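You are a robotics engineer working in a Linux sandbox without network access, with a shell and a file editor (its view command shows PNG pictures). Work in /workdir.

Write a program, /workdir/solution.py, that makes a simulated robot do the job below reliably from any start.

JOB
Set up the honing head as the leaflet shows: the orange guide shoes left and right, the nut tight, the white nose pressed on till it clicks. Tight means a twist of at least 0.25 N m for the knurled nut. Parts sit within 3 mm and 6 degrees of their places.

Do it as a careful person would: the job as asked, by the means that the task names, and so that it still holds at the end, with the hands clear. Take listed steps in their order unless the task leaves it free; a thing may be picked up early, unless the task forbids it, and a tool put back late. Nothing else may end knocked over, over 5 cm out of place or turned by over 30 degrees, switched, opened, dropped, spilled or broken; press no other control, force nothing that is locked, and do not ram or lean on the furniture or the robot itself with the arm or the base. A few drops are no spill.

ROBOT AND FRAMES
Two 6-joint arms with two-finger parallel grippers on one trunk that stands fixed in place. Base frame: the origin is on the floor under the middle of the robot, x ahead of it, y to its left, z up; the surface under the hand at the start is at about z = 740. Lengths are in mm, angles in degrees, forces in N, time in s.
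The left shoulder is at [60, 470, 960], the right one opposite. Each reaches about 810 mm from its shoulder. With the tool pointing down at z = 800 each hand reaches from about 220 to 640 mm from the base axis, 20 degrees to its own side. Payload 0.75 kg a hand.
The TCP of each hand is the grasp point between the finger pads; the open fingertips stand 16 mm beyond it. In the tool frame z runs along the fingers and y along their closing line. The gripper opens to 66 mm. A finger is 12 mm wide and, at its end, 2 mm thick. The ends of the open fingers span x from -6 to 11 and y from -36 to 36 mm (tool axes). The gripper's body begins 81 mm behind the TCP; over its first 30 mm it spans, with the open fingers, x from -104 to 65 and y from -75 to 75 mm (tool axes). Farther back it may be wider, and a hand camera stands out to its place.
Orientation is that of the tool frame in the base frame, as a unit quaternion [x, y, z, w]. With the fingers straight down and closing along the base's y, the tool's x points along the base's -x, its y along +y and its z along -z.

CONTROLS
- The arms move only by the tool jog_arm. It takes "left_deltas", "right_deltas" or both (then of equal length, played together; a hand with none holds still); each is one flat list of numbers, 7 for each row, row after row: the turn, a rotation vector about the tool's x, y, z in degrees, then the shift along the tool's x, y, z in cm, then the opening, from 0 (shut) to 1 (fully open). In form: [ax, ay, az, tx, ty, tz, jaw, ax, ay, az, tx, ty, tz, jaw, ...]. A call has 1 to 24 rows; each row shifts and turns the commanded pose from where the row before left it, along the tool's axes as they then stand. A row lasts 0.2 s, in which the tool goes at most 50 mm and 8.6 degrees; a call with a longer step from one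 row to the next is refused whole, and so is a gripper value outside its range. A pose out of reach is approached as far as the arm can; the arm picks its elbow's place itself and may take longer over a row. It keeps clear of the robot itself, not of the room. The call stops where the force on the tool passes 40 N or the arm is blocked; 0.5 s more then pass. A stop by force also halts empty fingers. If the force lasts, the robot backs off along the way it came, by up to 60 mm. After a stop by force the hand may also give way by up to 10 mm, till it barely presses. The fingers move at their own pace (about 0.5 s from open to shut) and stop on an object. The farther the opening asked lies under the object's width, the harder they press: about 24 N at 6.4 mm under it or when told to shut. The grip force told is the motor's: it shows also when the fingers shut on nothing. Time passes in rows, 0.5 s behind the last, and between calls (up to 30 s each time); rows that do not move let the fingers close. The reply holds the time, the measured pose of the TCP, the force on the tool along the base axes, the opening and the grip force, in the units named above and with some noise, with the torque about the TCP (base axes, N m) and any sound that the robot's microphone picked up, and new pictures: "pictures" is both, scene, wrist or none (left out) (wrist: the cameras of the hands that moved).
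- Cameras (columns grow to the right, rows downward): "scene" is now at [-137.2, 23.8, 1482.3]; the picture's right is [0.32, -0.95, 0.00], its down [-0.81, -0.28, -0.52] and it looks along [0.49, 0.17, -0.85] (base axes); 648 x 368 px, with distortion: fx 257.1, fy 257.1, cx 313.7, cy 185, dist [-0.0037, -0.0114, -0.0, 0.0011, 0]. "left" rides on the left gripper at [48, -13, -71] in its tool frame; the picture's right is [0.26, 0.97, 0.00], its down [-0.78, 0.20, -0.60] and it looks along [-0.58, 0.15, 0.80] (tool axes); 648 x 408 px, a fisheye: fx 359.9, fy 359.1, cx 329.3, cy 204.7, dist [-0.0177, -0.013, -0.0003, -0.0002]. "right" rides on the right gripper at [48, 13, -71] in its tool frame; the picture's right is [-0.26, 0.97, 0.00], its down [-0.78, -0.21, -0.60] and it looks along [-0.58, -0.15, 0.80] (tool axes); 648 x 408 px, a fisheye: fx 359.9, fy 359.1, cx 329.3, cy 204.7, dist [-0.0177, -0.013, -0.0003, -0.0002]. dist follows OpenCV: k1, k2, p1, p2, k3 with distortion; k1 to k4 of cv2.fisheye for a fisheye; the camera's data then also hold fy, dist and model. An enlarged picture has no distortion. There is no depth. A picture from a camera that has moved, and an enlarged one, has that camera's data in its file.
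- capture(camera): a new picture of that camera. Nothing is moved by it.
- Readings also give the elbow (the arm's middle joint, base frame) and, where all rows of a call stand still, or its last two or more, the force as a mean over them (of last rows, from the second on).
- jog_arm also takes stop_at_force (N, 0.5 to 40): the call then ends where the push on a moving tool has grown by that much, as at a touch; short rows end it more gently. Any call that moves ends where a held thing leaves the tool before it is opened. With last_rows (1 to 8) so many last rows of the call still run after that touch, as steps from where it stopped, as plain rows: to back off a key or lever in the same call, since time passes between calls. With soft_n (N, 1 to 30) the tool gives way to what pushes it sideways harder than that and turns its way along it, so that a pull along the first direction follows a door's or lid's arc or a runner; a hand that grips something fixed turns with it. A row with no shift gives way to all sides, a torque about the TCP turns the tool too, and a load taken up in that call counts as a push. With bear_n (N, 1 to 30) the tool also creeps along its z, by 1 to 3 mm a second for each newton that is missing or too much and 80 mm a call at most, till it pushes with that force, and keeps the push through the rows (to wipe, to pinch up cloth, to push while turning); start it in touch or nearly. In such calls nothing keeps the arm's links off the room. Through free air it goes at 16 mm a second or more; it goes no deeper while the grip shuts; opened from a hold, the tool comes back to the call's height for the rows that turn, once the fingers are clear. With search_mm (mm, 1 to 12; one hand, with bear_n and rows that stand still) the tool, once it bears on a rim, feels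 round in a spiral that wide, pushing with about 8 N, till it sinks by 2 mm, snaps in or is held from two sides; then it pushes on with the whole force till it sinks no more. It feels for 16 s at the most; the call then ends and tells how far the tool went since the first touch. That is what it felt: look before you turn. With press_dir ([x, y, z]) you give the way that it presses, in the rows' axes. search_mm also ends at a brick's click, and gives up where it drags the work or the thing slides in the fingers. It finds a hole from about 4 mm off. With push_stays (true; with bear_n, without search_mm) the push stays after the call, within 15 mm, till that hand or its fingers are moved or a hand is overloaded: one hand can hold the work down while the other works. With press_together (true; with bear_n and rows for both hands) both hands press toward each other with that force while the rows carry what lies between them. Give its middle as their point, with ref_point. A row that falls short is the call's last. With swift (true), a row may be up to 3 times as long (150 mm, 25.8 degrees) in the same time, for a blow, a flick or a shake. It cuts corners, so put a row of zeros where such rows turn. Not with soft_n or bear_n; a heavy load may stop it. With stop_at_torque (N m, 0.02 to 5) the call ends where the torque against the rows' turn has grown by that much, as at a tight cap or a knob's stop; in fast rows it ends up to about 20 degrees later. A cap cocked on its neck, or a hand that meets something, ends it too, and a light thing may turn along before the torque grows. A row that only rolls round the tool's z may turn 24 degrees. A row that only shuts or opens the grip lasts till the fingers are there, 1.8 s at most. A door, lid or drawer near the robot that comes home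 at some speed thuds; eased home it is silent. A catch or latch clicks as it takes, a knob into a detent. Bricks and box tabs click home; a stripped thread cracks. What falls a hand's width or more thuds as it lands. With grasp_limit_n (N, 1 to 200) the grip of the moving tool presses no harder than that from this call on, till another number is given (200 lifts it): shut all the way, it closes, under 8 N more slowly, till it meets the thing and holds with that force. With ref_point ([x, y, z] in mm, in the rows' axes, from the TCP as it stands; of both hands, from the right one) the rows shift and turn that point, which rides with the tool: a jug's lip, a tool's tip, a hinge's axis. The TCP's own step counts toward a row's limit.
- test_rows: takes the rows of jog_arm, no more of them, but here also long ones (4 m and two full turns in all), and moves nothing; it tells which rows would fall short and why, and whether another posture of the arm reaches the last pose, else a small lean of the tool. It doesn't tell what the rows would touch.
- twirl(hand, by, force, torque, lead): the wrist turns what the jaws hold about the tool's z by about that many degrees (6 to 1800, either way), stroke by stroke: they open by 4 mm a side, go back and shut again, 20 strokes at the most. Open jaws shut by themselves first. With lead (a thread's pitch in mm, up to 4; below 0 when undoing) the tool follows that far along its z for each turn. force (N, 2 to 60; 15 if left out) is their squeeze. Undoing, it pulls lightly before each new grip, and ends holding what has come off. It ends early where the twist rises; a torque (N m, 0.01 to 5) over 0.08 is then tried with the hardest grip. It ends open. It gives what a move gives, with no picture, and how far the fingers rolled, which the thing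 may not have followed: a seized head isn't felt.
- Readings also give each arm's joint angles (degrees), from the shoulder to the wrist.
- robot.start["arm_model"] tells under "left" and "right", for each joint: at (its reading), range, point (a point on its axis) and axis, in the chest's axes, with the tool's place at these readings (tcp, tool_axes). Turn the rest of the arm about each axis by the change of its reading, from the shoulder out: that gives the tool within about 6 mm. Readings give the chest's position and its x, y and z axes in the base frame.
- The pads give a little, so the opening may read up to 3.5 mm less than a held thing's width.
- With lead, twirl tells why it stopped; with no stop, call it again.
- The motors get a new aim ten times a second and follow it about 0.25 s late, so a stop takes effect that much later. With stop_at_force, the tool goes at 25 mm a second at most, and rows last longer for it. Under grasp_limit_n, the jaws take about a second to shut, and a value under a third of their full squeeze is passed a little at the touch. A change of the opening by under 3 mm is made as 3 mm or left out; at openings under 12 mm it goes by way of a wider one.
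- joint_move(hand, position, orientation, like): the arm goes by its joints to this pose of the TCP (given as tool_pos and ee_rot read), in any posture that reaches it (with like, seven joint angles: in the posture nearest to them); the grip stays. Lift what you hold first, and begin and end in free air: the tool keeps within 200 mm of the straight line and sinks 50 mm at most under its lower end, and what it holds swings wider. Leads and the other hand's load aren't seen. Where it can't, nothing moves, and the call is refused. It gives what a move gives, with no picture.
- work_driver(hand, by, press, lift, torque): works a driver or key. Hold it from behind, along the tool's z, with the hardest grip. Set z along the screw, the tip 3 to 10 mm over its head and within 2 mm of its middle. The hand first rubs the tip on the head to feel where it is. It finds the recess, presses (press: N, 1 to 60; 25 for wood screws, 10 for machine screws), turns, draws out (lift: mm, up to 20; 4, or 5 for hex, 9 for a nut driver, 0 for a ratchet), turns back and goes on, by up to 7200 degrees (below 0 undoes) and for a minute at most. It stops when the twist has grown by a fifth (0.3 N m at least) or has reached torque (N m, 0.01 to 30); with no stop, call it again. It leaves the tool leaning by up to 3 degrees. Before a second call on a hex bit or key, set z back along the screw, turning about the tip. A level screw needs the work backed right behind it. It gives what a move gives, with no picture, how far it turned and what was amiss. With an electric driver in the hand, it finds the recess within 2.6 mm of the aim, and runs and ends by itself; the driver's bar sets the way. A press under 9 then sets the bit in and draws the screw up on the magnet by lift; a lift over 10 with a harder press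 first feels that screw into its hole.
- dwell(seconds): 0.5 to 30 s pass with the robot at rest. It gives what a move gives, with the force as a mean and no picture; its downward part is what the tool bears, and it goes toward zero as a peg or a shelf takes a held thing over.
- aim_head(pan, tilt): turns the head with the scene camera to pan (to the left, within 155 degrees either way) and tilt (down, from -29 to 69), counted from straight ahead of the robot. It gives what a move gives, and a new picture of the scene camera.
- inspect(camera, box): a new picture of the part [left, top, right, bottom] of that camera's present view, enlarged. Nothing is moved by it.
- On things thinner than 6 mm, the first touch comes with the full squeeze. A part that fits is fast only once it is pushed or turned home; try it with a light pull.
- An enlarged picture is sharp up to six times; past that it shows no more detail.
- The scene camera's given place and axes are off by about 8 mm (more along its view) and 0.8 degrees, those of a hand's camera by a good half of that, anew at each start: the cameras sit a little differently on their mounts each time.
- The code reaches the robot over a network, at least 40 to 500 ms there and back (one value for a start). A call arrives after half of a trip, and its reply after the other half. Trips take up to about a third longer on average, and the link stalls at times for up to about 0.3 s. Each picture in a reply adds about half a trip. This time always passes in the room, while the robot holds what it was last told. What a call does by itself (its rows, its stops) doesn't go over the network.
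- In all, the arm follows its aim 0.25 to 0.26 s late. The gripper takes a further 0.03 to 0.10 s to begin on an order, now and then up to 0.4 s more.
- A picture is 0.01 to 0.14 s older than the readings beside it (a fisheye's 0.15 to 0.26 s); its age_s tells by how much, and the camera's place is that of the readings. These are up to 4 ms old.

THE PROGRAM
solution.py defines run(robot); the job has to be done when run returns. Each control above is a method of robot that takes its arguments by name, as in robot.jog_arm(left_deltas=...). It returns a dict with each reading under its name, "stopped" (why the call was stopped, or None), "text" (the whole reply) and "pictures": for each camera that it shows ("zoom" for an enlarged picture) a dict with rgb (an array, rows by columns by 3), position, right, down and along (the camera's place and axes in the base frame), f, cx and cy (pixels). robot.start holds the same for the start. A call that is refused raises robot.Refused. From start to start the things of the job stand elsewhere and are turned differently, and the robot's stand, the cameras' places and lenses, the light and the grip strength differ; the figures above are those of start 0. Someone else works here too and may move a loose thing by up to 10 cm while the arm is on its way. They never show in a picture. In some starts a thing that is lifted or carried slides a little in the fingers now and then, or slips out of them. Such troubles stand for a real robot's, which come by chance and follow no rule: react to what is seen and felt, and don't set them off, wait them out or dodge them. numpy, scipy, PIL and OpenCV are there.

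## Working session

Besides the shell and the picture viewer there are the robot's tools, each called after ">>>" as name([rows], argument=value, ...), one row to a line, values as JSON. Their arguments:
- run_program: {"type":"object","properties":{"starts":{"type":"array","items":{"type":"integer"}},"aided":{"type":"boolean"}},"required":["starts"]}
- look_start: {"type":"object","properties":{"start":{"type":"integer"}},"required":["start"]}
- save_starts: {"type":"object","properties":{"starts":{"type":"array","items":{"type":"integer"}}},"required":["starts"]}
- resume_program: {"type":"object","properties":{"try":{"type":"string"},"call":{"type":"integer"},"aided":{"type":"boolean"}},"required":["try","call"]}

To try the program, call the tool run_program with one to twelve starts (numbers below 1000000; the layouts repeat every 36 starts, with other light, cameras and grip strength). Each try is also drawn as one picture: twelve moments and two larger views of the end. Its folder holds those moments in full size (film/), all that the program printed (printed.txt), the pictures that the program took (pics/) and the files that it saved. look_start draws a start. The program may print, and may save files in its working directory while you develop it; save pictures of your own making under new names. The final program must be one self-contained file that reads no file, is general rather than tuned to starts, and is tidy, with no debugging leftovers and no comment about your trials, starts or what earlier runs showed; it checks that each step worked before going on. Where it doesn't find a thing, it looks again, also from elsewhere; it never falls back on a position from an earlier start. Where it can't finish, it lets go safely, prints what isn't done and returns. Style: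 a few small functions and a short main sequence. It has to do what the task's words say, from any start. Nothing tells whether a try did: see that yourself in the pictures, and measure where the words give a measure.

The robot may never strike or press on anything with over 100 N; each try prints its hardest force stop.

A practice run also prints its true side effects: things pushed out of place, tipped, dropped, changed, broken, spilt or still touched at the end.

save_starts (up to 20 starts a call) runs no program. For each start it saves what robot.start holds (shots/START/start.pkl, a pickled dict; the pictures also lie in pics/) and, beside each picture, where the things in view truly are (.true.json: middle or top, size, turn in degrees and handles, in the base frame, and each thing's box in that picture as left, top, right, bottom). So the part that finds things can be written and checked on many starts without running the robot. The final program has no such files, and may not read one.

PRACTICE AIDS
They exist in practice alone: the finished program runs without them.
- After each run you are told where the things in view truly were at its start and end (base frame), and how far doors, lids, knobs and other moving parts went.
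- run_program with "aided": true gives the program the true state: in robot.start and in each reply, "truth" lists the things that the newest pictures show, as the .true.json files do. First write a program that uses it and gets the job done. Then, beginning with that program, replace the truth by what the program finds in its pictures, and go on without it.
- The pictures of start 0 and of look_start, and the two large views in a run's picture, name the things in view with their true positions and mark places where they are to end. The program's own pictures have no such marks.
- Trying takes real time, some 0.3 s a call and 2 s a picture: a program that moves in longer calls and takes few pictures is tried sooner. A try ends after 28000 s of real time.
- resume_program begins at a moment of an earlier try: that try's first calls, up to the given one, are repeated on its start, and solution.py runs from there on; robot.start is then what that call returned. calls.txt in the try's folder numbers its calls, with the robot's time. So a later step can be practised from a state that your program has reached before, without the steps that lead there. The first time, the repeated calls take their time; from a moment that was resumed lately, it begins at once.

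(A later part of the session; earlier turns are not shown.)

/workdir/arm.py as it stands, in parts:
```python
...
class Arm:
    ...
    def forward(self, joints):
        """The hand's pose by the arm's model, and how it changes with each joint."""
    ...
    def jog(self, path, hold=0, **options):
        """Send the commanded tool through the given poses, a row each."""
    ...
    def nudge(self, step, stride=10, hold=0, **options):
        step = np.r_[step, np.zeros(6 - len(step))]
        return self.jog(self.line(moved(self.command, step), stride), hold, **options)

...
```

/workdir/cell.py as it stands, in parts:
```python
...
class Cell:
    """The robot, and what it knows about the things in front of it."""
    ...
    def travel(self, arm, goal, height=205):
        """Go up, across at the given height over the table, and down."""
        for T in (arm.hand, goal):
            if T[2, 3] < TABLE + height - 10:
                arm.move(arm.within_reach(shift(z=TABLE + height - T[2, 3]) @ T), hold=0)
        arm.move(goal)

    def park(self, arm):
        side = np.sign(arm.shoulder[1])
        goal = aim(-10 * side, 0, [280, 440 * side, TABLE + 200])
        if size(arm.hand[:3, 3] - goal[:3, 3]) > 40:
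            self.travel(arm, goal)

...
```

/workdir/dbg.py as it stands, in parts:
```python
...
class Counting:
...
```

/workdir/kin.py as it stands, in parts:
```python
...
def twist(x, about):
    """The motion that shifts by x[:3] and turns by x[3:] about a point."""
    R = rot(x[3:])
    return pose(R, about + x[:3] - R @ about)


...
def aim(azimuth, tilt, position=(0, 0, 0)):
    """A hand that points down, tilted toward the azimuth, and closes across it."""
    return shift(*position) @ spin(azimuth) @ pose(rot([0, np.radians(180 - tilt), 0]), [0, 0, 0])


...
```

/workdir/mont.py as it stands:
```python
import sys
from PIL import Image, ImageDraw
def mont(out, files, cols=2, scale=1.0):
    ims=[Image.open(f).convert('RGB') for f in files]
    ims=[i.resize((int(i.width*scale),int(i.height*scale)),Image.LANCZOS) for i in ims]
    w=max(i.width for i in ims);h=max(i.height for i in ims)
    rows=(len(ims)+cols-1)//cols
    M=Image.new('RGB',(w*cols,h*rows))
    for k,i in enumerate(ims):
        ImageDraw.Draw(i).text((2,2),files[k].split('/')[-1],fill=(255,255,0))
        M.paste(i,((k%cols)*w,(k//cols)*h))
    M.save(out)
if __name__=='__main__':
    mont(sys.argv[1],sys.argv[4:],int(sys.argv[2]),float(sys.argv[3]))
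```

```bash
cd /workdir && cat cell.py && cat dbg.py && cat e8.py && cat mk.sh && cat ck.py && cat dev.py
```

```text
class Part:
    """A loose part. It is taken with the fingertips at the point hold, and belongs at seat on the stand."""

    def __init__(self, name, shape, seat, hold, width, skin=None, colour=None):
        self.name, self.shape, self.seat, self.hold, self.width = name, shape, seat, hold, width
        self.skin, self.colour = skin, colour
        self.round = shape is not STONE
        self.pose = None

    def grip(self, turn, tilt):
        """The hand's pose in the part's frame."""
        if self.round:
            return aim(turn, tilt, [0, 0, self.hold])
        return aim(turn, tilt, [0, 0, self.hold] if turn % 180 else [-5.5, 0, self.hold - 1])

    def across(self, grip):
        return 18.8 if not self.round and abs(grip[0, 1]) > 0.7 else self.width

    def has_colour(self, picture, T):
        change = np.log(picture.colour(apply(T, self.skin)) / self.colour)
        return np.ptp(change) < 0.35 and abs(change.mean()) < 0.45


def circle(r, z):
    return np.c_[polar(r, np.arange(0, 360, 20)), np.full(18, z)]


def apart(a, A, b, B):
    """About how far two shapes at their poses are from each other."""
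    if size(A[:3, 3] - B[:3, 3]) > 320:
        return 100
    return min(a.distance(apply(inv(A) @ B, b.cloud)), b.distance(apply(inv(B) @ A, a.cloud)))


def upright(T):
    return shift(*T[:3, 3]) @ spin(heading(T[:, 0]))


def search(picture, shape, yaws=(0,), accept=lambda T: True):
    """Where a shape stands on the table in front of the robot, or None."""
    found = []
    for yaw in yaws:
        guess = shift(460, 0, TABLE) @ spin(yaw)
        for T in candidates(picture, shape, guess, np.eye(3, 2) * [0.55, 1], 440, count=20 // len(yaws)):
            if accept(T):
                found.append(refine([picture], shape, T, T, T[:3, 3], belief([10, 10, 3], [0.3, 0.3, 6]), (), (2, 1, 1)))
    T, score = best(found)
    return shift(*T[:2, 3], TABLE) @ spin(heading(T[:, 0])) if score > 0.7 else None


class Cell:
    """The robot, and what it knows about the things in front of it."""

    def __init__(self, robot):
        self.robot = robot
        self.left, self.right = self.arms = Arm(robot, "left"), Arm(robot, "right")
        self.stand = self.rack = self.holder = None
        self.parts = []

    def things(self, but=None):
        fixed = [(STAND, self.stand), (RACK, self.rack), (HOLDER, self.holder)]
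        loose = [(part.shape, part.pose) for part in self.parts if part is not but]
        return [(shape, T) for shape, T in fixed + loose if T is not None]

    def clearance(self, hand, opening, part):
        """How near the open gripper comes to anything but the part."""
        gripper = (fingers_shape(opening), PALM)
        near = [apart(a, hand, b, T) for a in gripper for b, T in self.things(part)]
        return min(near + [apply(hand, PALM.cloud)[:, 2].min() - TABLE - 10])

    def travel(self, arm, goal, height=205):
        """Go up, across at the given height over the table, and down."""
        for T in (arm.hand, goal):
            if T[2, 3] < TABLE + height - 10:
                arm.move(arm.within_reach(shift(z=TABLE + height - T[2, 3]) @ T), hold=0)
        arm.move(goal)

    def park(self, arm):
        side = np.sign(arm.shoulder[1])
        goal = aim(-10 * side, 0, [280, 440 * side, TABLE + 200])
        if size(arm.hand[:3, 3] - goal[:3, 3]) > 40:
            self.travel(arm, goal)

    def overview(self):
        """The table as the head sees it, with the arms out of the way."""
        for arm in self.arms:
            self.park(arm)
        view = self.robot.aim_head(pan=0, tilt=50)["pictures"]["scene"]
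        half = view["f"] * np.array([0.46, 0.26])
        centre = np.array([view["cx"], view["cy"]])
        box = [int(x) for x in np.r_[centre - half, centre + half]]
        return Picture(self.robot.inspect(camera="scene", box=box)["pictures"]["zoom"])

    def find(self, picture, part):
        def accept(T):
            free = all(apart(part.shape, shift(z=3) @ T, *thing) > -3 for thing in self.things(part))
            return part.has_colour(picture, T) and free
        part.pose = search(picture, part.shape, accept=accept)

    def look(self, arm, part, radius, others=None):
        """See where a part that isn't in the hand lies."""
        middle = apply(part.pose, part.shape.middle)
        picture = arm.picture(middle, part.shape.span + 2 * radius + 10)
        T, score = locate([picture], part.shape, part.pose, middle, belief(radius / 2, [0.7, 0.7, 5]),
                          radius, self.things(part), (0, -5, 5) if radius > 10 and not part.round else (0,))
        if score < 0.4:
            raise Trouble(f"the {part.name} isn't where it was")
        part.pose = T

    def look_held(self, arm, part):
        """See how the part sits in the fingers."""
        guess = arm.hand @ arm.held
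        picture = arm.picture(apply(guess, part.shape.middle), part.shape.span + 25)
        hand = arm.hand
        T, score = locate([picture], part.shape, hand @ arm.held, hand[:3, 3], belief(2, 3), 6, self.things(part))
        if score < 0.4:
            raise Trouble(f"the {part.name} isn't seen in the fingers")
        arm.held, part.pose = inv(hand) @ T, T

    def opening(self, part, grip):
        return min(66, part.across(grip) + 16)

    def pick(self, arm, part, grip, fixture=None):
        arm.jaw = self.opening(part, grip)
        self.travel(arm, part.pose @ grip @ shift(z=-90))
        if fixture:
            arm.sight(arm.picture(apply(part.pose, [0, 0, 20]), 170), *fixture, self.things(None)[3:])
        self.look(arm, part, 8 if fixture else 25)
        arm.move(part.pose @ grip @ shift(z=-40))
        arm.settle(part.pose @ grip @ shift(z=-24), 2, 4)
        self.look(arm, part, 6)
        arm.settle(part.pose @ grip @ shift(z=-10), 1, 2, 3)
        arm.settle(part.pose @ grip, 0.8, 1, 9)
        self.look(arm, part, 4)
        arm.settle(part.pose @ grip, 1, 1.2, 9)
        arm.held = inv(arm.hand) @ part.pose
        arm.grip(0)
        print('gripped', part.name, arm.width, arm.reply[arm.side + '_grasp_force'], inv(arm.held)[:3, 3])
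        if not -4.5 < arm.width - part.across(grip) < 1.5:
            raise Trouble(f"the fingers missed the {part.name}")
        arm.nudge([0, 0, 55], stride=8, hold=1)
        self.look_held(arm, part)
        print('held', inv(arm.held)[:3, 3], np.degrees(gap(grip, inv(arm.held))[3:]), arm.width)

    def watch(self, part):
        """Measure the part in the left hand against the stand, with both hands' cameras."""
        left, pictures = self.left, []
        for arm in (self.right, left):
            guess = left.hand @ left.held
            picture = arm.picture(apply(guess, [0, 0, 0]), 140)
            if arm is not left:
                picture.cover += [(fingers_shape(left.width), left.hand), (PALM, left.hand)]
            if arm.sight(picture, STAND, self.stand, [(part.shape, guess)] + self.things(part)[1:]):
                pictures.append(picture)
        hand = left.hand
        for picture in pictures:
            T, score = locate([picture], part.shape, hand @ left.held, hand[:3, 3], belief(1.5, 2), 4, self.things(part))
            g = gap(self.stand @ part.seat, T); print('    single', g[:3], np.degrees(g[3:]))
        T, score = locate(pictures, part.shape, hand @ left.held, hand[:3, 3], belief(1.5, 2), 4, self.things(part))
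        g = gap(self.stand @ part.seat, T); print('    joint ', g[:3], np.degrees(g[3:]))
        left.held, part.pose = inv(hand) @ T, T

    def vantage(self):
        self.right.jaw = 66
        self.travel(self.right, self.stand @ aim(60, 38, [0, 0, BODY_TOP]) @ shift(x=5, z=-175))
        self.right.sight(self.right.picture(apply(self.stand, [0, 0, 70]), 170), STAND, self.stand, self.things()[1:])


def survey(cell):
    for arm in cell.arms:
        cell.park(arm)
        arm.calibrate()
    picture = cell.overview()
    cell.stand = search(picture, STAND, range(-20, 21, 10))
    cell.rack = search(picture, RACK, range(-10, 11, 5))
    cell.holder = search(picture, HOLDER, range(-20, 21, 10))
    black = Part("black ring", BLACK, shift(z=FLANGE_TOP), 3.5, 59.5, circle(27.5, 10), (0.45, 0.45, 0.46))
    red = Part("red ring", RED, shift(z=BODY_TOP), 3.5, 58, circle(21, 10), (1.15, 0.35, 0.28))
    nut = Part("nut", NUT, shift(z=BODY_TOP + 10), 5, 39.5, circle(16, 13), (1.26, 1.02, 0.43))
    nose = Part("nose", NOSE, shift(z=150), 8, 26, circle(5, 25), (1.6, 1.55, 1.48))
    for part in (black, red, nut, nose):
        cell.find(picture, part)
        cell.parts.append(part)
    pockets = [cell.rack @ shift(y=y, z=4) for y in POCKETS]
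    face = [(-9.3, y, z) for y in (-2, 0, 2) for z in (30, 40, 50)]
    pockets.sort(key=lambda T: -np.divide(*picture.colour(apply(T, face))[:2]))
    stones = []
    for T, angle in zip(pockets, (90, -90, 30, -30, 150, -150)):
        name = "guide shoe" if abs(angle) == 90 else "stone"
        stones.append(Part(name, STONE, spin(angle + 180) @ shift(-STONE_RADIUS, 0, SLOT_FOOT), 49, 11.6))
        stones[-1].pose = T
    spring = Part("spring", SPRING, shift(z=60), 37, 15)
    cone = Part("feed cone", CONE, shift(z=90), 52, 10)
    cone.pose, spring.pose = (cell.holder @ shift(y=y, z=4) for y in HOLES)
    cell.parts = [black, *stones, spring, cone, red, nut, nose]


import time, pickle, os
np.set_printoptions(precision=2, suppress=True, linewidth=200)
_locate, _count = locate, [0]
def overlay(pic, items):
    im = (255 * (pic.rgb / 255) ** 0.7).astype(np.uint8)
    for (shape, T, others), c in zip(items, [(255, 0, 255), (0, 255, 255), (255, 255, 0)] * 5):
        P, _ = pic.visible(shape, T, others)
        for u in pic.project(apply(T, P))[0] if len(P) else []:
            cv2.circle(im, tuple(int(a) for a in np.round(u * 16)), 13, c, -1, cv2.LINE_AA, 4)
    return im
def locate(pictures, shape, guess, about, information, radius, others=(), turns=(0,)):
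    t = time.process_time()
    T, score = _locate(pictures, shape, guess, about, information, radius, others, turns)
    _count[0] += 1
    name = next((k for k, v in globals().items() if v is shape), getattr(shape, 'name', '?'))
    print(f'  L{_count[0]} {name} s={score:.2f} r={radius:.0f} d={apply(T @ inv(guess), about) - about} w={np.degrees(gap(guess, T)[3:])} {time.process_time() - t:.1f}s')
    for k, pic in enumerate(pictures):
        cv2.imwrite(f'L{_count[0]:03d}{"abc"[k]}.jpg', overlay(pic, [(shape, T, others)])[..., ::-1], [1, 88])
    return T, score
_jog = Arm.jog
VERBOSE = [False]
CALLS = [0]
def jog(self, path, hold=0, **options):
    c = (path or [self.command])[-1]
    r = _jog(self, path, hold, **options)
    if r['stopped'] or VERBOSE[0]:
        lag = gap(c, self.read)
        print(f"    {self.side[0]} t={r['t']} at {self.hand[:3, 3]} lag {lag[:3].round(1)} {np.degrees(lag[3:]).round(1)} F {r[self.side + '_wrist_force']} w {self.width}", r['stopped'] or '')
    return r
Arm.jog = jog
_settle = Arm.settle
def settle(self, goal, *a, **k):
    t = self.reply['t']; n = self.robot.n
    ok = _settle(self, goal, *a, **k)
    g = gap(self.hand, goal)
    print(f"  settle {self.side[0]} {ok} calls {self.robot.n - n} #{self.robot.n} miss {g[:3]} {np.degrees(g[3:]).round(1)} q {self.joints.round()}")
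    return ok
Arm.settle = settle
class Counting:
    def __init__(s, robot): s._r = robot; s.n = 0; s.start = robot.start; s.Refused = robot.Refused; s.truth = {}
    def __getattr__(s, name):
        def f(**k):
            s.n += 1
            r = getattr(s._r, name)(**k); s.last = r
            return r
        return f
def truth(robot, name):
    t = robot.start['truth']
    return [x for x in (t if isinstance(t, list) else t['things']) if x['name'] == name]
def plain(o):
    return {k: v for k, v in o.__dict__.items() if v is None or isinstance(v, (np.ndarray, float, int, bool, str))}
def checkpoint(cell, tag):
    st = {k: v for k, v in cell.robot.start.items() if k != 'pictures'}
    st['pictures'] = {k: {a: b for a, b in v.items() if a != 'rgb'} for k, v in cell.robot.start['pictures'].items()}
    d = dict(n=cell.robot.n, start=st, cell=plain(cell), arms=[plain(a) for a in cell.arms], parts=[plain(p) for p in cell.parts],
             shapes=[next(k for k, v in globals().items() if v is p.shape) for p in cell.parts], extra=[(p.skin, p.colour) for p in cell.parts])
    pickle.dump(d, open(f'ck_{tag}.pkl', 'wb')); print('CHECKPOINT', tag, 'call', cell.robot.n, 't', cell.robot.last['t'] if 't' in cell.robot.last else '')
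def restore(robot, blob):
    import base64, zlib
    d = pickle.loads(zlib.decompress(base64.b64decode(blob)))
    now = robot.start; robot.start = d['start']; robot.n = d['n']
    cell = Cell(robot); cell.__dict__.update(d['cell'])
    for a, s in zip(cell.arms, d['arms']): a.__dict__.update(s); a.reply = now
    for p, shape, (skin, colour) in zip(d['parts'], d['shapes'], d['extra']):
        q = Part.__new__(Part); q.__dict__.update(p); q.shape = globals()[shape]; q.skin, q.colour = skin, colour; cell.parts.append(q)
    return cell


def run(robot):
    robot = Counting(robot)
    cell = Cell(robot); survey(cell); L, R = cell.arms
    for p in cell.parts: print(p.name, p.pose[:3, 3])
    cell.vantage()
    cell.travel(L, cell.stand @ aim(-40, 20, [0, 0, BODY_TOP]) @ shift(z=-110))
    L.sight(L.picture(apply(cell.stand, [0, 0, 70]), 170), STAND, cell.stand, cell.things()[1:])
    part = cell.parts[0]
    for attempt in range(3):
        grips = [part.grip(az, 25) for az in range(-120, 61, 15)]
        grip = max(grips, key=lambda g: min(L.room(part.pose @ g, part.pose @ g @ shift(z=-90)), cell.clearance(part.pose @ g, 66, part), 20) - 0.02 * abs(heading(g[:, 2]) + 40))
        print('az', heading(grip[:, 2]), L.room(part.pose @ grip), cell.clearance(part.pose @ grip, 66, part))
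        try:
            cell.pick(L, part, grip); break
        except Trouble as t:
            print(t); cell.find(cell.overview(), part); print(part.pose[:3, 3]); cell.vantage()
    checkpoint(cell, 'ring')
    yaw = -40 - heading(inv(L.held)[:, 2])
    goal = lambda z: cell.stand @ shift(z=z) @ spin(yaw) @ inv(L.held)
    part.seat = part.seat @ spin(yaw)
    cell.travel(L, goal(155))
    L.settle(goal(142), 1, 3, 1, L.held[:3, 3]); cell.watch(part)
    L.settle(goal(119), 0.7, 2, 1, L.held[:3, 3]); cell.watch(part)
    VERBOSE[0] = True
    L.settle(goal(114), 0.4, 1, 9, L.held[:3, 3]); cell.watch(part)
    for i in range(16):
        L.nudge([0, 0, -2 if i < 8 else -6])
        if i == 7: cell.watch(part)
    cell.watch(part)
    L.grip(66)
    R.picture(apply(cell.stand, [0, 0, 60]), 130)
    L.nudge([0, 0, 120])
    R.picture(apply(cell.stand, [0, 0, 60]), 130)
    checkpoint(cell, 'ringdone')
#!/bin/bash
cd /workdir; cat kin.py vis.py shapes.py arm.py "${@:1:$#-1}" dbg.py "${@: -1}" > solution.py; python3 -c "import runpy;runpy.run_path('solution.py')"
import sys,base64,zlib,pickle
b=open(sys.argv[1],'rb').read()
open('/workdir/state.py','w').write('\nSTATE = '+repr(base64.b64encode(zlib.compress(b)).decode())+'\n');print('call',pickle.loads(b)['n'])
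import json,glob,pickle,sys
from PIL import Image
for f in ('kin.py','vis.py','shapes.py'): exec(open('/workdir/'+f).read())
np.set_printoptions(precision=2,suppress=True,linewidth=200)
def loadpic(p):
    d=json.load(open(p.replace('.png','.json')));d['rgb']=np.array(Image.open(p).convert('RGB'));return Picture(d)
def draw(pic,items,up=1,others=()):
    im=cv2.resize(pic.rgb,None,fx=up,fy=up,interpolation=cv2.INTER_CUBIC)
    for (shape,T),c in zip(items,[(255,0,255),(0,255,255),(255,255,0),(0,255,0)]*5):
        P,_=pic.visible(shape,T,[o for o in list(items)+list(others) if o[1] is not T])
        if len(P):
            for u in (pic.project(apply(T,P))[0]+0.5)*up-0.5: cv2.circle(im,tuple(np.round(u*16).astype(int)),12,c,-1,cv2.LINE_AA,4)
    return im
def sheet(out,ims,cols=3,scale=1):
    ims=[cv2.resize(i,None,fx=scale,fy=scale,interpolation=cv2.INTER_AREA) for i in ims]
    h=max(i.shape[0] for i in ims);w=max(i.shape[1] for i in ims);M=np.zeros((h*((len(ims)+cols-1)//cols),w*cols,3),np.uint8)
    for k,i in enumerate(ims): M[k//cols*h:k//cols*h+i.shape[0],k%cols*w:k%cols*w+i.shape[1]]=i
    Image.fromarray(M).save(out)
def fitdims(build,dims,free,views,widths=(6,4,3,2,1.5,1,1),info=None,prior=1.0):
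    """views: list of [picture,T]; joint fit of poses and dims"""
    dims=dict(dims);info=belief(30,10) if info is None else info
    for width in widths:
      for it in range(2):
        n=len(free)+6*len(views);H=np.zeros((n,n));g=np.zeros(n);H[:len(free),:len(free)]=np.eye(len(free))/prior**2;sc=[]
        for i,(pic,T) in enumerate(views):
            kw=getattr(pic,'kw',{})
            if i==0 or kw: S=build(**{**dims,**kw});Sd=[build(**{**dims,**kw,k:dims[k]+0.004}) for k in free]
            eye=apply(inv(T),pic.T[:3,3]);P,t=S.edges(eye);W=apply(T,P)
            keep=pic.inside(pic.project(W)[0])&~S.hides(eye,P,-0.12)
            for o,at in pic.cover: keep&=~o.hides(apply(inv(at),pic.T[:3,3]),apply(inv(at),W),0.3)
            D=[(s.edges(eye)[0][keep]-P[keep])/0.004@T[:3,:3].T if len(s.edges(eye)[0])==len(P) else 0*P[keep] for s in Sd]
            W=W[keep];px,v=pic.project(W);N=pic.normals(W,t[keep]@T[:3,:3].T);miss,st=pic.steps(px,N,int(2.5*width)+4)
            like=st*np.exp(-.5*(miss/width)**2);sh=like/(like.sum(1,keepdims=True)+.15)
            sl=(np.c_[N,-(N*v[:,:2]).sum(1)/v[:,2]]*pic.f/v[:,2:])@pic.T[:3,:3].T
            J=np.c_[np.array([(d*sl).sum(1) for d in D]).reshape(len(free),len(W)).T,sl,np.cross(W-T[:3,3],sl)]
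            ix=np.r_[np.arange(len(free)),len(free)+6*i+np.arange(6)]
            H[np.ix_(ix,ix)]+=(J.T*sh.sum(1))@J/width**2;g[ix]+=J.T@(sh*miss).sum(1)/width**2
            H[np.ix_(ix[-6:],ix[-6:])]+=info
            sc.append((st*np.exp(-.5*(miss/1.5)**2)).max(1).mean())
        x=np.linalg.solve(H,g)*1.3
        for k,d in zip(free,x): dims[k]+=d
        for i,v in enumerate(views): v[1]=twist(x[len(free)+6*i:][:6],v[1][:3,3])@v[1]
    print({k:round(float(v),2) for k,v in dims.items()},np.array(sc))
    return dims
```

```bash
cd /workdir && ls runs/013_start3 | head -80; ls runs/013_start3/pics | head -80; cat runs/013_start3/printed.txt | cut -c1-220
```

```text
L001a.jpg
L002a.jpg
L003a.jpg
L004a.jpg
L005a.jpg
L006a.jpg
L007a.jpg
L008a.jpg
L009a.jpg
L010a.jpg
L011a.jpg
L012a.jpg
L013a.jpg
L014a.jpg
L015a.jpg
L016a.jpg
L017a.jpg
L017b.jpg
L018a.jpg
L019a.jpg
L020a.jpg
L021a.jpg
L022a.jpg
L022b.jpg
L023a.jpg
L024a.jpg
L025a.jpg
L026a.jpg
L027a.jpg
L027b.jpg
L028a.jpg
L029a.jpg
L030a.jpg
L031a.jpg
L032a.jpg
L032b.jpg
L033a.jpg
L034a.jpg
L035a.jpg
L036a.jpg
L037a.jpg
L037b.jpg
calls.txt
ck_ring.pkl
ck_ringdone.pkl
film
film.png
pics
printed.txt
solution.py
000_left.json
000_left.png
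000_right.json
000_right.png
000_scene.json
000_scene.png
004_zoom.json
004_zoom.png
009_zoom.json
009_zoom.png
010_scene.json
010_scene.png
011_zoom.json
011_zoom.png
014_zoom.json
014_zoom.png
016_zoom.json
016_zoom.png
020_zoom.json
020_zoom.png
031_zoom.json
031_zoom.png
070_zoom.json
070_zoom.png
102_zoom.json
102_zoom.png
110_zoom.json
110_zoom.png
111_zoom.json
111_zoom.png
140_zoom.json
140_zoom.png
141_zoom.json
141_zoom.png
147_zoom.json
147_zoom.png
148_zoom.json
148_zoom.png
158_zoom.json
158_zoom.png
159_zoom.json
159_zoom.png
169_zoom.json
169_zoom.png
170_zoom.json
170_zoom.png
172_zoom.json
172_zoom.png
175_zoom.json
175_zoom.png
  L1 ? s=0.88 r=16 d=[ 5.84 -1.42 -2.43] w=[0.42 0.25 1.52] 0.1s
  L2 ? s=0.99 r=16 d=[ 3.43 -0.48 -1.74] w=[-0.29  0.16 -0.45] 0.1s
  L3 ? s=0.99 r=16 d=[-1.33 -0.75  4.67] w=[-0.28  0.16 -0.44] 0.1s
  L4 ? s=0.98 r=16 d=[ 0.13  4.67 -4.37] w=[-0.04 -0.08  0.36] 0.1s
  L5 ? s=0.98 r=16 d=[-4.62  4.98  2.05] w=[-0.04 -0.08  0.36] 0.1s
  L6 ? s=0.67 r=16 d=[-6.95  6.39  1.19] w=[-0.23 -0.15 -0.6 ] 0.1s
black ring [540.29 180.03 740.  ]
guide shoe [ 570.4  -324.29  744.  ]
guide shoe [ 570.71 -279.29  744.  ]
stone [ 571.33 -189.29  744.  ]
stone [ 571.64 -144.29  744.  ]
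stone [ 571.02 -234.29  744.  ]
stone [571.95 -99.29 744.  ]
spring [618.64 251.28 744.  ]
feed cone [618.82 206.48 744.  ]
red ring [417.16 207.58 740.  ]
nut [410.52   3.02 740.  ]
nose [ 411.41 -193.2   740.  ]
  L7 STAND s=0.80 r=35 d=[-0.73  6.27 -5.36] w=[-2.66 -3.01  5.18] 0.6s
  L8 STAND s=0.82 r=35 d=[ 9.87 13.49 -2.58] w=[ 1.5   1.19 -1.19] 0.7s
az -14.999999999999998 21.68586526093695 28.100216888929992
  L9 BLACK s=0.69 r=25 d=[1.61 1.32 0.83] w=[-0.16 -0.7  -0.01] 0.2s
  settle l True calls 8 #26 miss [-1.78  0.44 -3.77] [-0.4 -0.8  0. ] q [ 34.  40.  87. -20.  34.  40.]
  L10 BLACK s=0.46 r=6 d=[ 1.97 -0.8  -0.29] w=[-0.23 -0.12  4.04] 0.2s
  settle l True calls 7 #34 miss [ 0.39  0.34 -1.44] [-0.3 -0.3 -0.2] q [ 34.  43.  85. -24.  34.  48.]
    l t=48.2 at [549.1  174.84 755.26] lag [ 45.6 -32.5  58.7] [-3.6 -7.6 -3.8] F [-1.4, 0.9, 2.5] w 66.0 stopped in row 2 (left hand): the force on the tool passed its limit at 45 N (the readings are from after the stop
    l t=54.2 at [549.43 174.8  757.91] lag [ 40.  -35.   83.3] [-2.9 -8.3 -2.4] F [-2.1, 1.2, 4.0] w 66.0 stopped in row 2 (left hand): the force on the tool passed its limit at 46 N (the readings are from after the stop
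    l t=59.8 at [546.63 178.76 750.2 ] lag [ 29.3 -22.7  60. ] [-2.5 -7.4 -1.4] F [-2.1, 0.9, 3.0] w 65.8 stopped in row 1 (left hand): the force on the tool passed its limit at 40 N (the readings are from after the stop
    l t=64.8 at [545.5  178.03 751.4 ] lag [ 17.9 -18.9  48.4] [-2.1 -5.5 -1.4] F [-2.4, 1.4, 0.6] w 66.0 stopped in row 1 (left hand): the force on the tool passed its limit at 43 N (the readings are from after the stop
  settle l False calls 25 #59 miss [-1.62  2.5  -7.35] [10.3 28.   8.7] q [  34.   43.  107. -150.   28.  168.]
  L11 BLACK s=0.55 r=4 d=[ 2.28 -0.79  3.61] w=[-0.58  0.2  -0.18] 0.2s
  settle l False calls 25 #85 miss [ 0.24 -2.1   2.4 ] [0.8 1.7 0.2] q [ 34.  44.  86. -26.  29.  49.]
gripped black ring 58.3 33.1 [0.13 2.15 1.13]
  L12 BLACK s=0.67 r=6 d=[ 1.6   1.87 -3.17] w=[0.77 1.1  0.14] 0.2s
held [-1.89  0.66  4.26] [-2.08 -2.5  -0.42] 58.3
CHECKPOINT ring call 88 t 
  settle l True calls 2 #93 miss [ 0.58  0.61 -2.2 ] [ 0.1  0.3 -0.2] q [40. 44. 55. -1. 54.  2.]
  L13 STAND s=0.83 r=3 d=[ 0.07  0.19 -0.06] w=[-0.1   0.01 -0.11] 0.2s
  L14 STAND s=0.88 r=8 d=[ 0.13  0.29 -0.07] w=[-0.04 -0.02 -0.03] 0.2s
  L15 BLACK s=0.77 r=4 d=[ 0.74  1.33 -3.11] w=[-0.42 -0.04  0.09] 0.1s
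    single [  0.32   0.26 101.04] [-0.47 -0.16  0.28]
  L16 BLACK s=0.76 r=4 d=[ 0.01  0.07 -0.12] w=[-0.21  0.15  0.02] 0.1s
    single [ -0.43  -0.99 104.02] [-0.25  0.03  0.2 ]
  L17 BLACK s=0.54 r=4 d=[-0.51 -0.88 -1.39] w=[-0.83  0.72  4.41] 0.3s
    joint  [ -0.89  -1.87 102.74] [-0.87  0.6   4.6 ]
  settle l False calls 25 #120 miss [-4.19  2.56 -7.63] [0.4 0.2 0.1] q [40. 46. 55.  2. 52. -4.]
  L18 STAND s=0.80 r=3 d=[ 0.05  0.21 -0.08] w=[-0.04 -0.03 -0.03] 0.2s
  L19 STAND s=0.85 r=3 d=[-0.05 -0.57  0.09] w=[ 0.02  0.01 -0.07] 0.2s
  L20 BLACK s=0.74 r=4 d=[1.48 2.55 0.3 ] w=[-0.65 -1.95  0.16] 0.1s
    single [ 6.41 -0.12 86.71] [-0.97 -2.18  0.07]
  L21 BLACK s=0.75 r=4 d=[0.48 0.73 1.35] w=[-0.47 -1.76  0.09] 0.2s
    single [ 5.38 -1.92 87.75] [-0.79 -1.99  0.01]
  L22 BLACK s=0.72 r=4 d=[0.26 0.93 1.57] w=[-0.76 -1.54  2.59] 0.4s
    joint  [ 5.24 -1.71 87.98] [-1.07 -1.77  2.51]
    l t=122.1 at [540.51  41.   852.52] lag [13.3  0.3  0.3] [-0.  -0.2 -0.1] F [6.4, -4.2, 1.6] w 58.3 
    l t=122.9 at [539.8   41.2  854.13] lag [11.7  1.7 -3.6] [ 0.4  0.1 -0.2] F [-8.4, 6.5, -1.4] w 58.3 
    l t=123.7 at [541.47  39.64 861.26] lag [11.3  2.1 -1.4] [ 0.2  0.  -0.2] F [-10.2, 9.5, -0.8] w 58.3 
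    l t=124.4 at [541.3  39.7 858.4] lag [11.2  2.  -1. ] [ 0.5  0.3 -0.2] F [-9.9, 7.7, 0.6] w 58.3 
  settle l True calls 4 #126 miss [ 0.36  0.03 -0.31] [ 0.4  1.1 -2.4] q [40. 47. 57.  2. 51. -4.]
  L23 STAND s=0.79 r=3 d=[-0.    0.28  0.04] w=[-0.03  0.03 -0.08] 0.2s
  L24 STAND s=0.83 r=3 d=[ 0.32 -0.05 -0.08] w=[-0.02 -0.02  0.04] 0.2s
  L25 BLACK s=0.67 r=4 d=[ 1.12  1.46 -1.71] w=[-0.04 -0.58  0.08] 0.1s
    single [ 1.38  0.96 72.67] [-0.47 -1.7   2.38]
  L26 BLACK s=0.73 r=4 d=[ 0.37 -0.3  -0.4 ] w=[ 0.1  -0.33  0.03] 0.1s
    single [ 0.61 -0.8  73.97] [-0.33 -1.44  2.33]
  L27 BLACK s=0.70 r=4 d=[ 0.25 -0.08 -0.27] w=[-0.14 -0.38 -2.85] 0.3s
    joint  [ 0.44 -0.66 74.11] [-0.6  -1.48 -0.54]
    l t=126.6 at [542.1   39.2  859.16] lag [12.2  1.5  1.6] [ 0.3 -0.1 -0.2] F [-4.1, 3.2, 0.6] w 58.3 
    l t=127.4 at [542.61  38.77 859.09] lag [12.7  1.1  3.5] [ 0.1 -0.2 -0.1] F [-4.1, 4.0, 0.1] w 58.3 
    l t=128.2 at [542.71  38.37 858.3 ] lag [12.8  0.7  4.7] [ 0.1 -0.2 -0.1] F [-3.0, 2.6, 1.8] w 58.3 
    l t=128.9 at [543.04  38.05 857.31] lag [13.1  0.4  5.7] [ 0.1 -0.3 -0.1] F [-7.0, 6.5, 1.6] w 58.3 
    l t=129.7 at [543.98  37.69 857.36] lag [14.   0.1  7.7] [-0.1 -0.5 -0.2] F [-5.3, 4.4, 3.0] w 58.3 
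    l t=130.5 at [544.72  36.74 857.11] lag [14.7 -0.8  9.4] [-0.3 -0.6 -0.2] F [-2.8, 2.9, 4.6] w 58.3 
    l t=131.2 at [545.49  36.07 856.68] lag [15.4 -1.4 10.9] [-0.5 -0.9 -0.2] F [-0.1, 0.8, 5.1] w 58.3 
    l t=132.1 at [546.11  35.77 856.02] lag [16.  -1.7 12.2] [-0.6 -1.  -0.1] F [3.7, -1.6, 5.4] w 58.3 
  L28 STAND s=0.77 r=3 d=[ 0.02 -0.01 -0.06] w=[-0.01 -0.01 -0.01] 0.2s
  L29 STAND s=0.82 r=3 d=[-0.01  0.2   0.21] w=[ 0.05  0.04 -0.02] 0.2s
  L30 BLACK s=0.70 r=4 d=[ 1.53  3.15 -1.95] w=[3.72 3.13 0.3 ] 0.1s
    single [ 6.66 -1.34 68.64] [ 1.96  0.31 -0.1 ]
  L31 BLACK s=0.70 r=4 d=[ 0.03  0.04 -0.44] w=[3.86 4.79 0.05] 0.1s
    single [ 5.03 -4.44 70.11] [ 2.09  1.98 -0.32]
  L32 BLACK s=0.59 r=4 d=[-0.2   0.33  0.64] w=[ 2.98  3.13 -1.83] 0.3s
    joint  [ 4.88 -4.27 71.25] [ 1.17  0.34 -2.21]
    l t=134.2 at [546.74  34.79 854.11] lag [16.5 -2.4 16.4] [-0.9 -1.4 -0. ] F [0.6, -0.1, 7.4] w 58.3 
    l t=135.0 at [547.71  34.23 852.88] lag [17.4 -2.9 21.1] [-1.1 -1.7 -0. ] F [0.9, 0.8, 9.7] w 58.3 
    l t=135.8 at [549.32  33.09 851.07] lag [18.9 -4.  25.2] [-1.3 -2.1  0.1] F [-2.4, 1.3, 12.3] w 58.3 
    l t=136.6 at [550.58  31.89 850.26] lag [20.1 -5.1 30.3] [-1.7 -2.4  0. ] F [-10.2, 9.0, 15.8] w 58.3 
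    l t=137.3 at [551.42  31.23 848.92] lag [20.9 -5.7 34.9] [-1.9 -2.5 -0. ] F [-9.8, 8.0, 20.2] w 58.3 
    l t=138.2 at [552.02  30.47 847.42] lag [21.4 -6.4 39.3] [-2.2 -2.9  0.1] F [-5.9, 7.0, 23.6] w 58.3 
    l t=139.0 at [552.35  30.26 847.14] lag [21.7 -6.6 45. ] [-2.2 -3.   0.1] F [-9.8, 9.0, 27.3] w 58.3 
    l t=139.8 at [554.26  28.34 840.07] lag [23.5 -8.4 43.8] [-2.6 -3.5  0. ] F [-3.0, 4.5, 18.9] w 59.0 
  L33 STAND s=0.75 r=3 d=[ 0.29 -0.22 -0.4 ] w=[ 0.07  0.02 -0.13] 0.2s
  L34 STAND s=0.73 r=3 d=[ 0.29 -0.12 -0.99] w=[ 0.05 -0.   -0.09] 0.2s
  L35 BLACK s=0.23 r=4 d=[-1.69  2.8   1.34] w=[ 1.33 -2.22  0.17] 0.1s
    single [12.12 -9.09 54.56] [ 0.58 -4.39 -1.99]
  L36 BLACK s=0.19 r=4 d=[ 2.08 -0.14  2.59] w=[-2.02 -0.98  0.05] 0.1s
    single [ 15.8  -12.25  55.84] [-2.8  -3.21 -2.03]
  L37 BLACK s=0.22 r=4 d=[-2.35  2.55  1.39] w=[1.66 1.45 0.03] 0.2s
    joint  [11.22 -9.33 54.52] [ 0.83 -0.71 -2.11]
    l t=141.8 at [544.18  35.31 803.58] lag [14.3 -2.1  7.1] [-0.6 -0.5  0.1] F [1.1, -0.7, 2.0] w 66.0 
    l t=145.2 at [539.06  40.5  897.36] lag [  9.9   2.7 -18.6] [ 1.3  1.2 -0.2] F [1.1, 0.9, -4.4] w 66.0 
CHECKPOINT ringdone call 152 t 
```

View /workdir/start0/pics/000_scene.png

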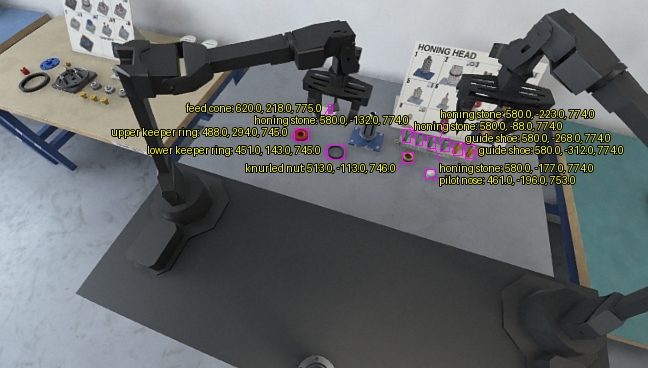

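```bash
cd /workdir/runs/013_start3 && python3 ../../mont.py ../../v/a.png 3 0.8 L009a.jpg L010a.jpg L011a.jpg L012a.jpg L015a.jpg L016a.jpg && python3 ../../mont.py ../../v/b.png 3 0.8 L020a.jpg L021a.jpg L025a.jpg L026a.jpg L030a.jpg L031a.jpg; cat ../../shots/3/pics/000_scene.true.json | head -c 3000
```

```text
{"time_s": 0.0, "things": [{"name": "lower keeper ring", "centre": [546.0, 192.0, 745.0], "size": [60.0, 59.0, 10.0], "yaw": -122.0, "tilt": 0, "foot_top_z": [740.0, 750.0], "box": [297, 232, 312, 246]}, {"name": "honing stone", "centre": [580.0, -88.0, 774.0], "size": [19.0, 12.0, 60.0], "yaw": 180.0, "tilt": 0, "foot_top_z": [744.0, 804.0], "box": [376, 231, 382, 243]}, {"name": "honing stone", "centre": [580.0, -133.0, 774.0], "size": [19.0, 12.0, 60.0], "yaw": 180.0, "tilt": 0, "foot_top_z": [744.0, 804.0], "box": [388, 233, 394, 245]}, {"name": "honing stone", "centre": [580.0, -178.0, 774.0], "size": [19.0, 12.0, 60.0], "yaw": 180.0, "tilt": 0, "foot_top_z": [744.0, 804.0]}, {"name": "honing stone", "centre": [580.0, -223.0, 774.0], "size": [19.0, 12.0, 60.0], "yaw": 180.0, "tilt": 0, "foot_top_z": [744.0, 804.0], "box": [413, 237, 420, 249]}, {"name": "guide shoe", "centre": [580.0, -268.0, 774.0], "size": [19.0, 12.0, 60.0], "yaw": 180.0, "tilt": 0, "foot_top_z": [744.0, 804.0], "box": [426, 242, 433, 251]}, {"name": "guide shoe", "centre": [580.0, -313.0, 774.0], "size": [19.0, 12.0, 60.0], "yaw": 180.0, "tilt": 0, "foot_top_z": [744.0, 804.0]}, {"name": "return spring", "centre": [620.0, 262.0, 767.0], "size": [15.0, 15.0, 46.0], "yaw": -90.0, "tilt": 0, "foot_top_z": [744.0, 790.0]}, {"name": "feed cone", "centre": [620.0, 218.0, 775.0], "size": [16.0, 16.0, 62.0], "yaw": -90.0, "tilt": 0, "foot_top_z": [744.0, 806.0]}, {"name": "upper keeper ring",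 "centre": [423.0, 218.0, 745.0], "size": [58.0, 58.0, 10.0], "yaw": -77.0, "tilt": 0, "foot_top_z": [740.0, 750.0], "box": [280, 256, 297, 272]}, {"name": "knurled nut", "centre": [418.0, 13.0, 746.0], "size": [40.0, 40.0, 13.0], "yaw": -89.0, "tilt": 0, "foot_top_z": [740.0, 753.0], "box": [341, 269, 354, 281]}, {"name": "pilot nose", "centre": [420.0, -183.0, 753.0], "size": [26.0, 26.0, 26.0], "yaw": -93.0, "tilt": 0, "foot_top_z": [740.0, 766.0], "box": [402, 279, 412, 290]}]}
```

View /workdir/v/a.png

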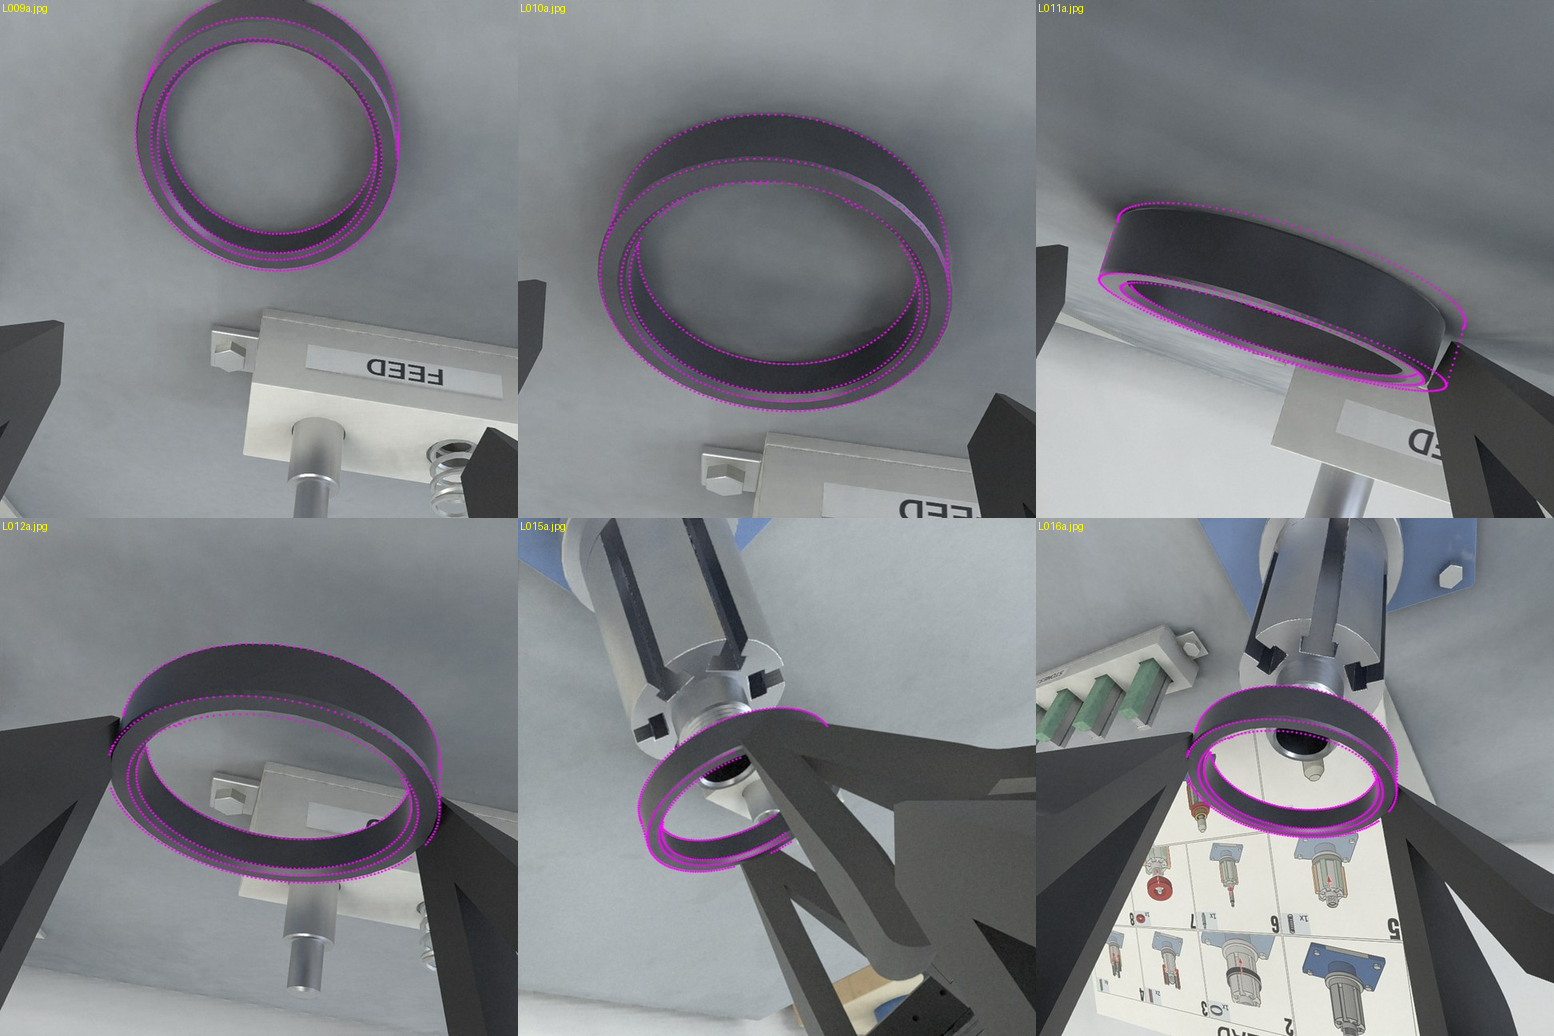

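View /workdir/v/b.png

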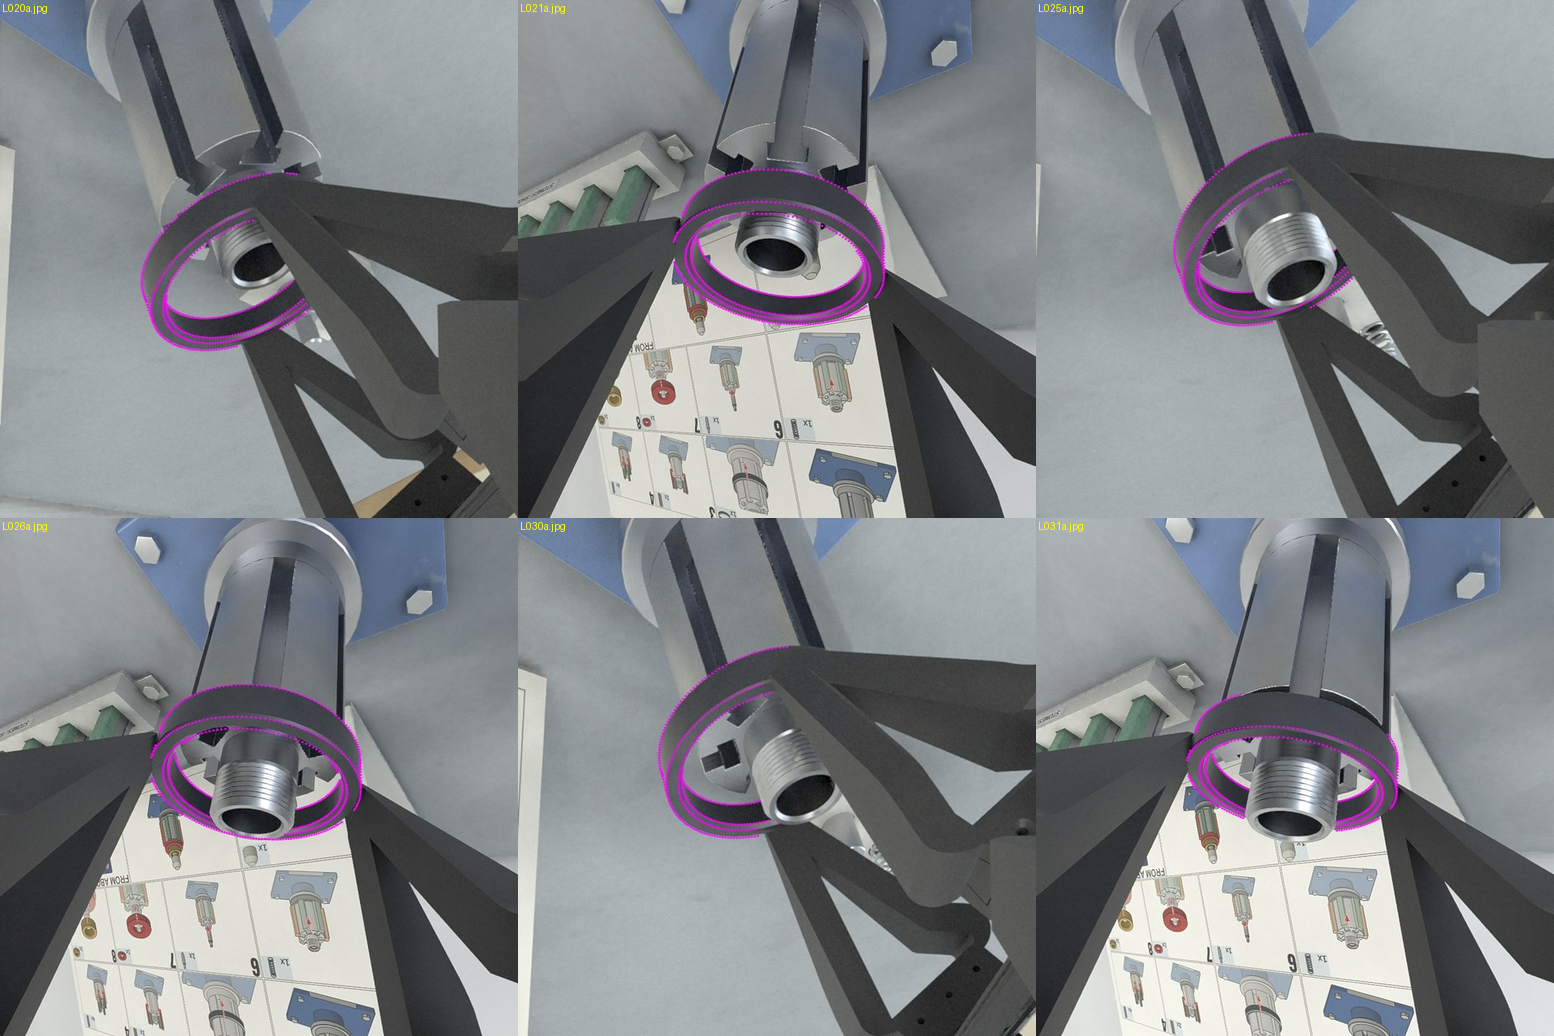

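```bash
cd /workdir/runs/013_start3 && sed -n '18,60p;108,150p' calls.txt | cut -c1-230
```

```text
18 27.8 s jog_arm
19 28.8 s jog_arm
20 29.6 s jog_arm
21 30.4 s jog_arm
22 31.3 s jog_arm
23 32.1 s jog_arm
24 33.1 s jog_arm
25 33.9 s jog_arm
26 34.9 s jog_arm
27 34.9 s inspect
28 36.2 s jog_arm
29 37.0 s jog_arm
30 37.7 s jog_arm
31 38.5 s jog_arm
32 39.3 s jog_arm
33 40.1 s jog_arm
34 40.9 s jog_arm
35 41.9 s jog_arm
36 42.9 s jog_arm
37 43.9 s jog_arm
38 44.9 s jog_arm
39 45.9 s jog_arm
40 46.9 s jog_arm
41 48.2 s jog_arm
42 49.2 s jog_arm
43 50.3 s jog_arm
44 51.3 s jog_arm
45 52.3 s jog_arm
46 53.2 s jog_arm
47 54.2 s jog_arm
48 55.2 s jog_arm
49 56.1 s jog_arm
50 57.1 s jog_arm
51 57.9 s jog_arm
52 58.7 s jog_arm
53 59.8 s jog_arm
54 60.7 s jog_arm
55 61.5 s jog_arm
56 62.3 s jog_arm
57 63.0 s jog_arm
58 63.8 s jog_arm
59 64.8 s jog_arm
60 64.9 s inspect
108 109.4 s jog_arm
109 110.3 s jog_arm
110 111.1 s jog_arm
111 112.1 s jog_arm
112 112.9 s jog_arm
113 113.7 s jog_arm
114 114.5 s jog_arm
115 115.4 s jog_arm
116 116.2 s jog_arm
117 117.2 s jog_arm
118 118.2 s jog_arm
119 119.0 s jog_arm
120 119.7 s jog_arm
121 119.8 s inspect
122 120.1 s inspect
123 122.1 s jog_arm
124 122.9 s jog_arm
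125 123.7 s jog_arm
126 124.4 s jog_arm
127 124.5 s inspect
128 124.8 s inspect
129 126.6 s jog_arm
130 127.4 s jog_arm
131 128.2 s jog_arm
132 128.9 s jog_arm
133 129.7 s jog_arm
134 130.5 s jog_arm
135 131.2 s jog_arm
136 132.1 s jog_arm
137 132.2 s inspect
138 132.5 s inspect
139 134.2 s jog_arm
140 135.0 s jog_arm
141 135.8 s jog_arm
142 136.6 s jog_arm
143 137.3 s jog_arm
144 138.2 s jog_arm
145 139.0 s jog_arm
146 139.8 s jog_arm
147 139.8 s inspect
148 140.1 s inspect
149 141.8 s jog_arm
150 141.9 s inspect
```

```bash
cd /workdir && cat > e9.py <<'EOF'


def run(robot):
    robot = Counting(robot)
    cell = Cell(robot); L, R = cell.arms
    rng = np.random.default_rng(0); log = []
    def rec(arm, tag):
        r = arm.reply; s = arm.side
        log.append(dict(tag=tag, t=r['t'], cmd=arm.command.copy(), read=arm.read.copy(), q=arm.joints.copy(), F=r[s + '_wrist_force'], M=r[s + '_moment'], stopped=r['stopped']))
    def jstep(arm, dq, tag, hold=0):
        T, J = arm.forward(arm.joints)
        x = J @ np.radians(dq)
        arm.jog([twist(x, (arm.command @ arm.mount)[:3, 3]) @ arm.command], hold); rec(arm, tag)
    cell.park(R)
    cell.travel(L, aim(-40, 25, [550, 50, 930])); L.jog([], 3); rec(L, 'start')
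    for j in range(6):
        for s in [1] * 6 + [-1] * 12 + [1] * 6:
            jstep(L, np.eye(6)[j] * s * (0.25 if j < 3 else 0.4), f'j{j}')
    for k in range(6):
        L.jog([], 10); rec(L, 'rest')
    for k in range(50):
        L.nudge(rng.normal(size=3) * rng.choice([1, 3])); rec(L, 'rt')
        if k % 5 == 4: L.jog([], 1); rec(L, 'rest')
    for k in range(50):
        jstep(L, rng.normal(size=6) * rng.choice([0.2, 0.5]), 'rj')
        if k % 5 == 4: L.jog([], 1); rec(L, 'rest')
    pickle.dump((log, {k: v for k, v in robot.start.items() if k != 'pictures'}, L.reply['text']), open('log.pkl', 'wb'))
EOF
./mk.sh cell.py e9.py
```

```text
(no output)
```

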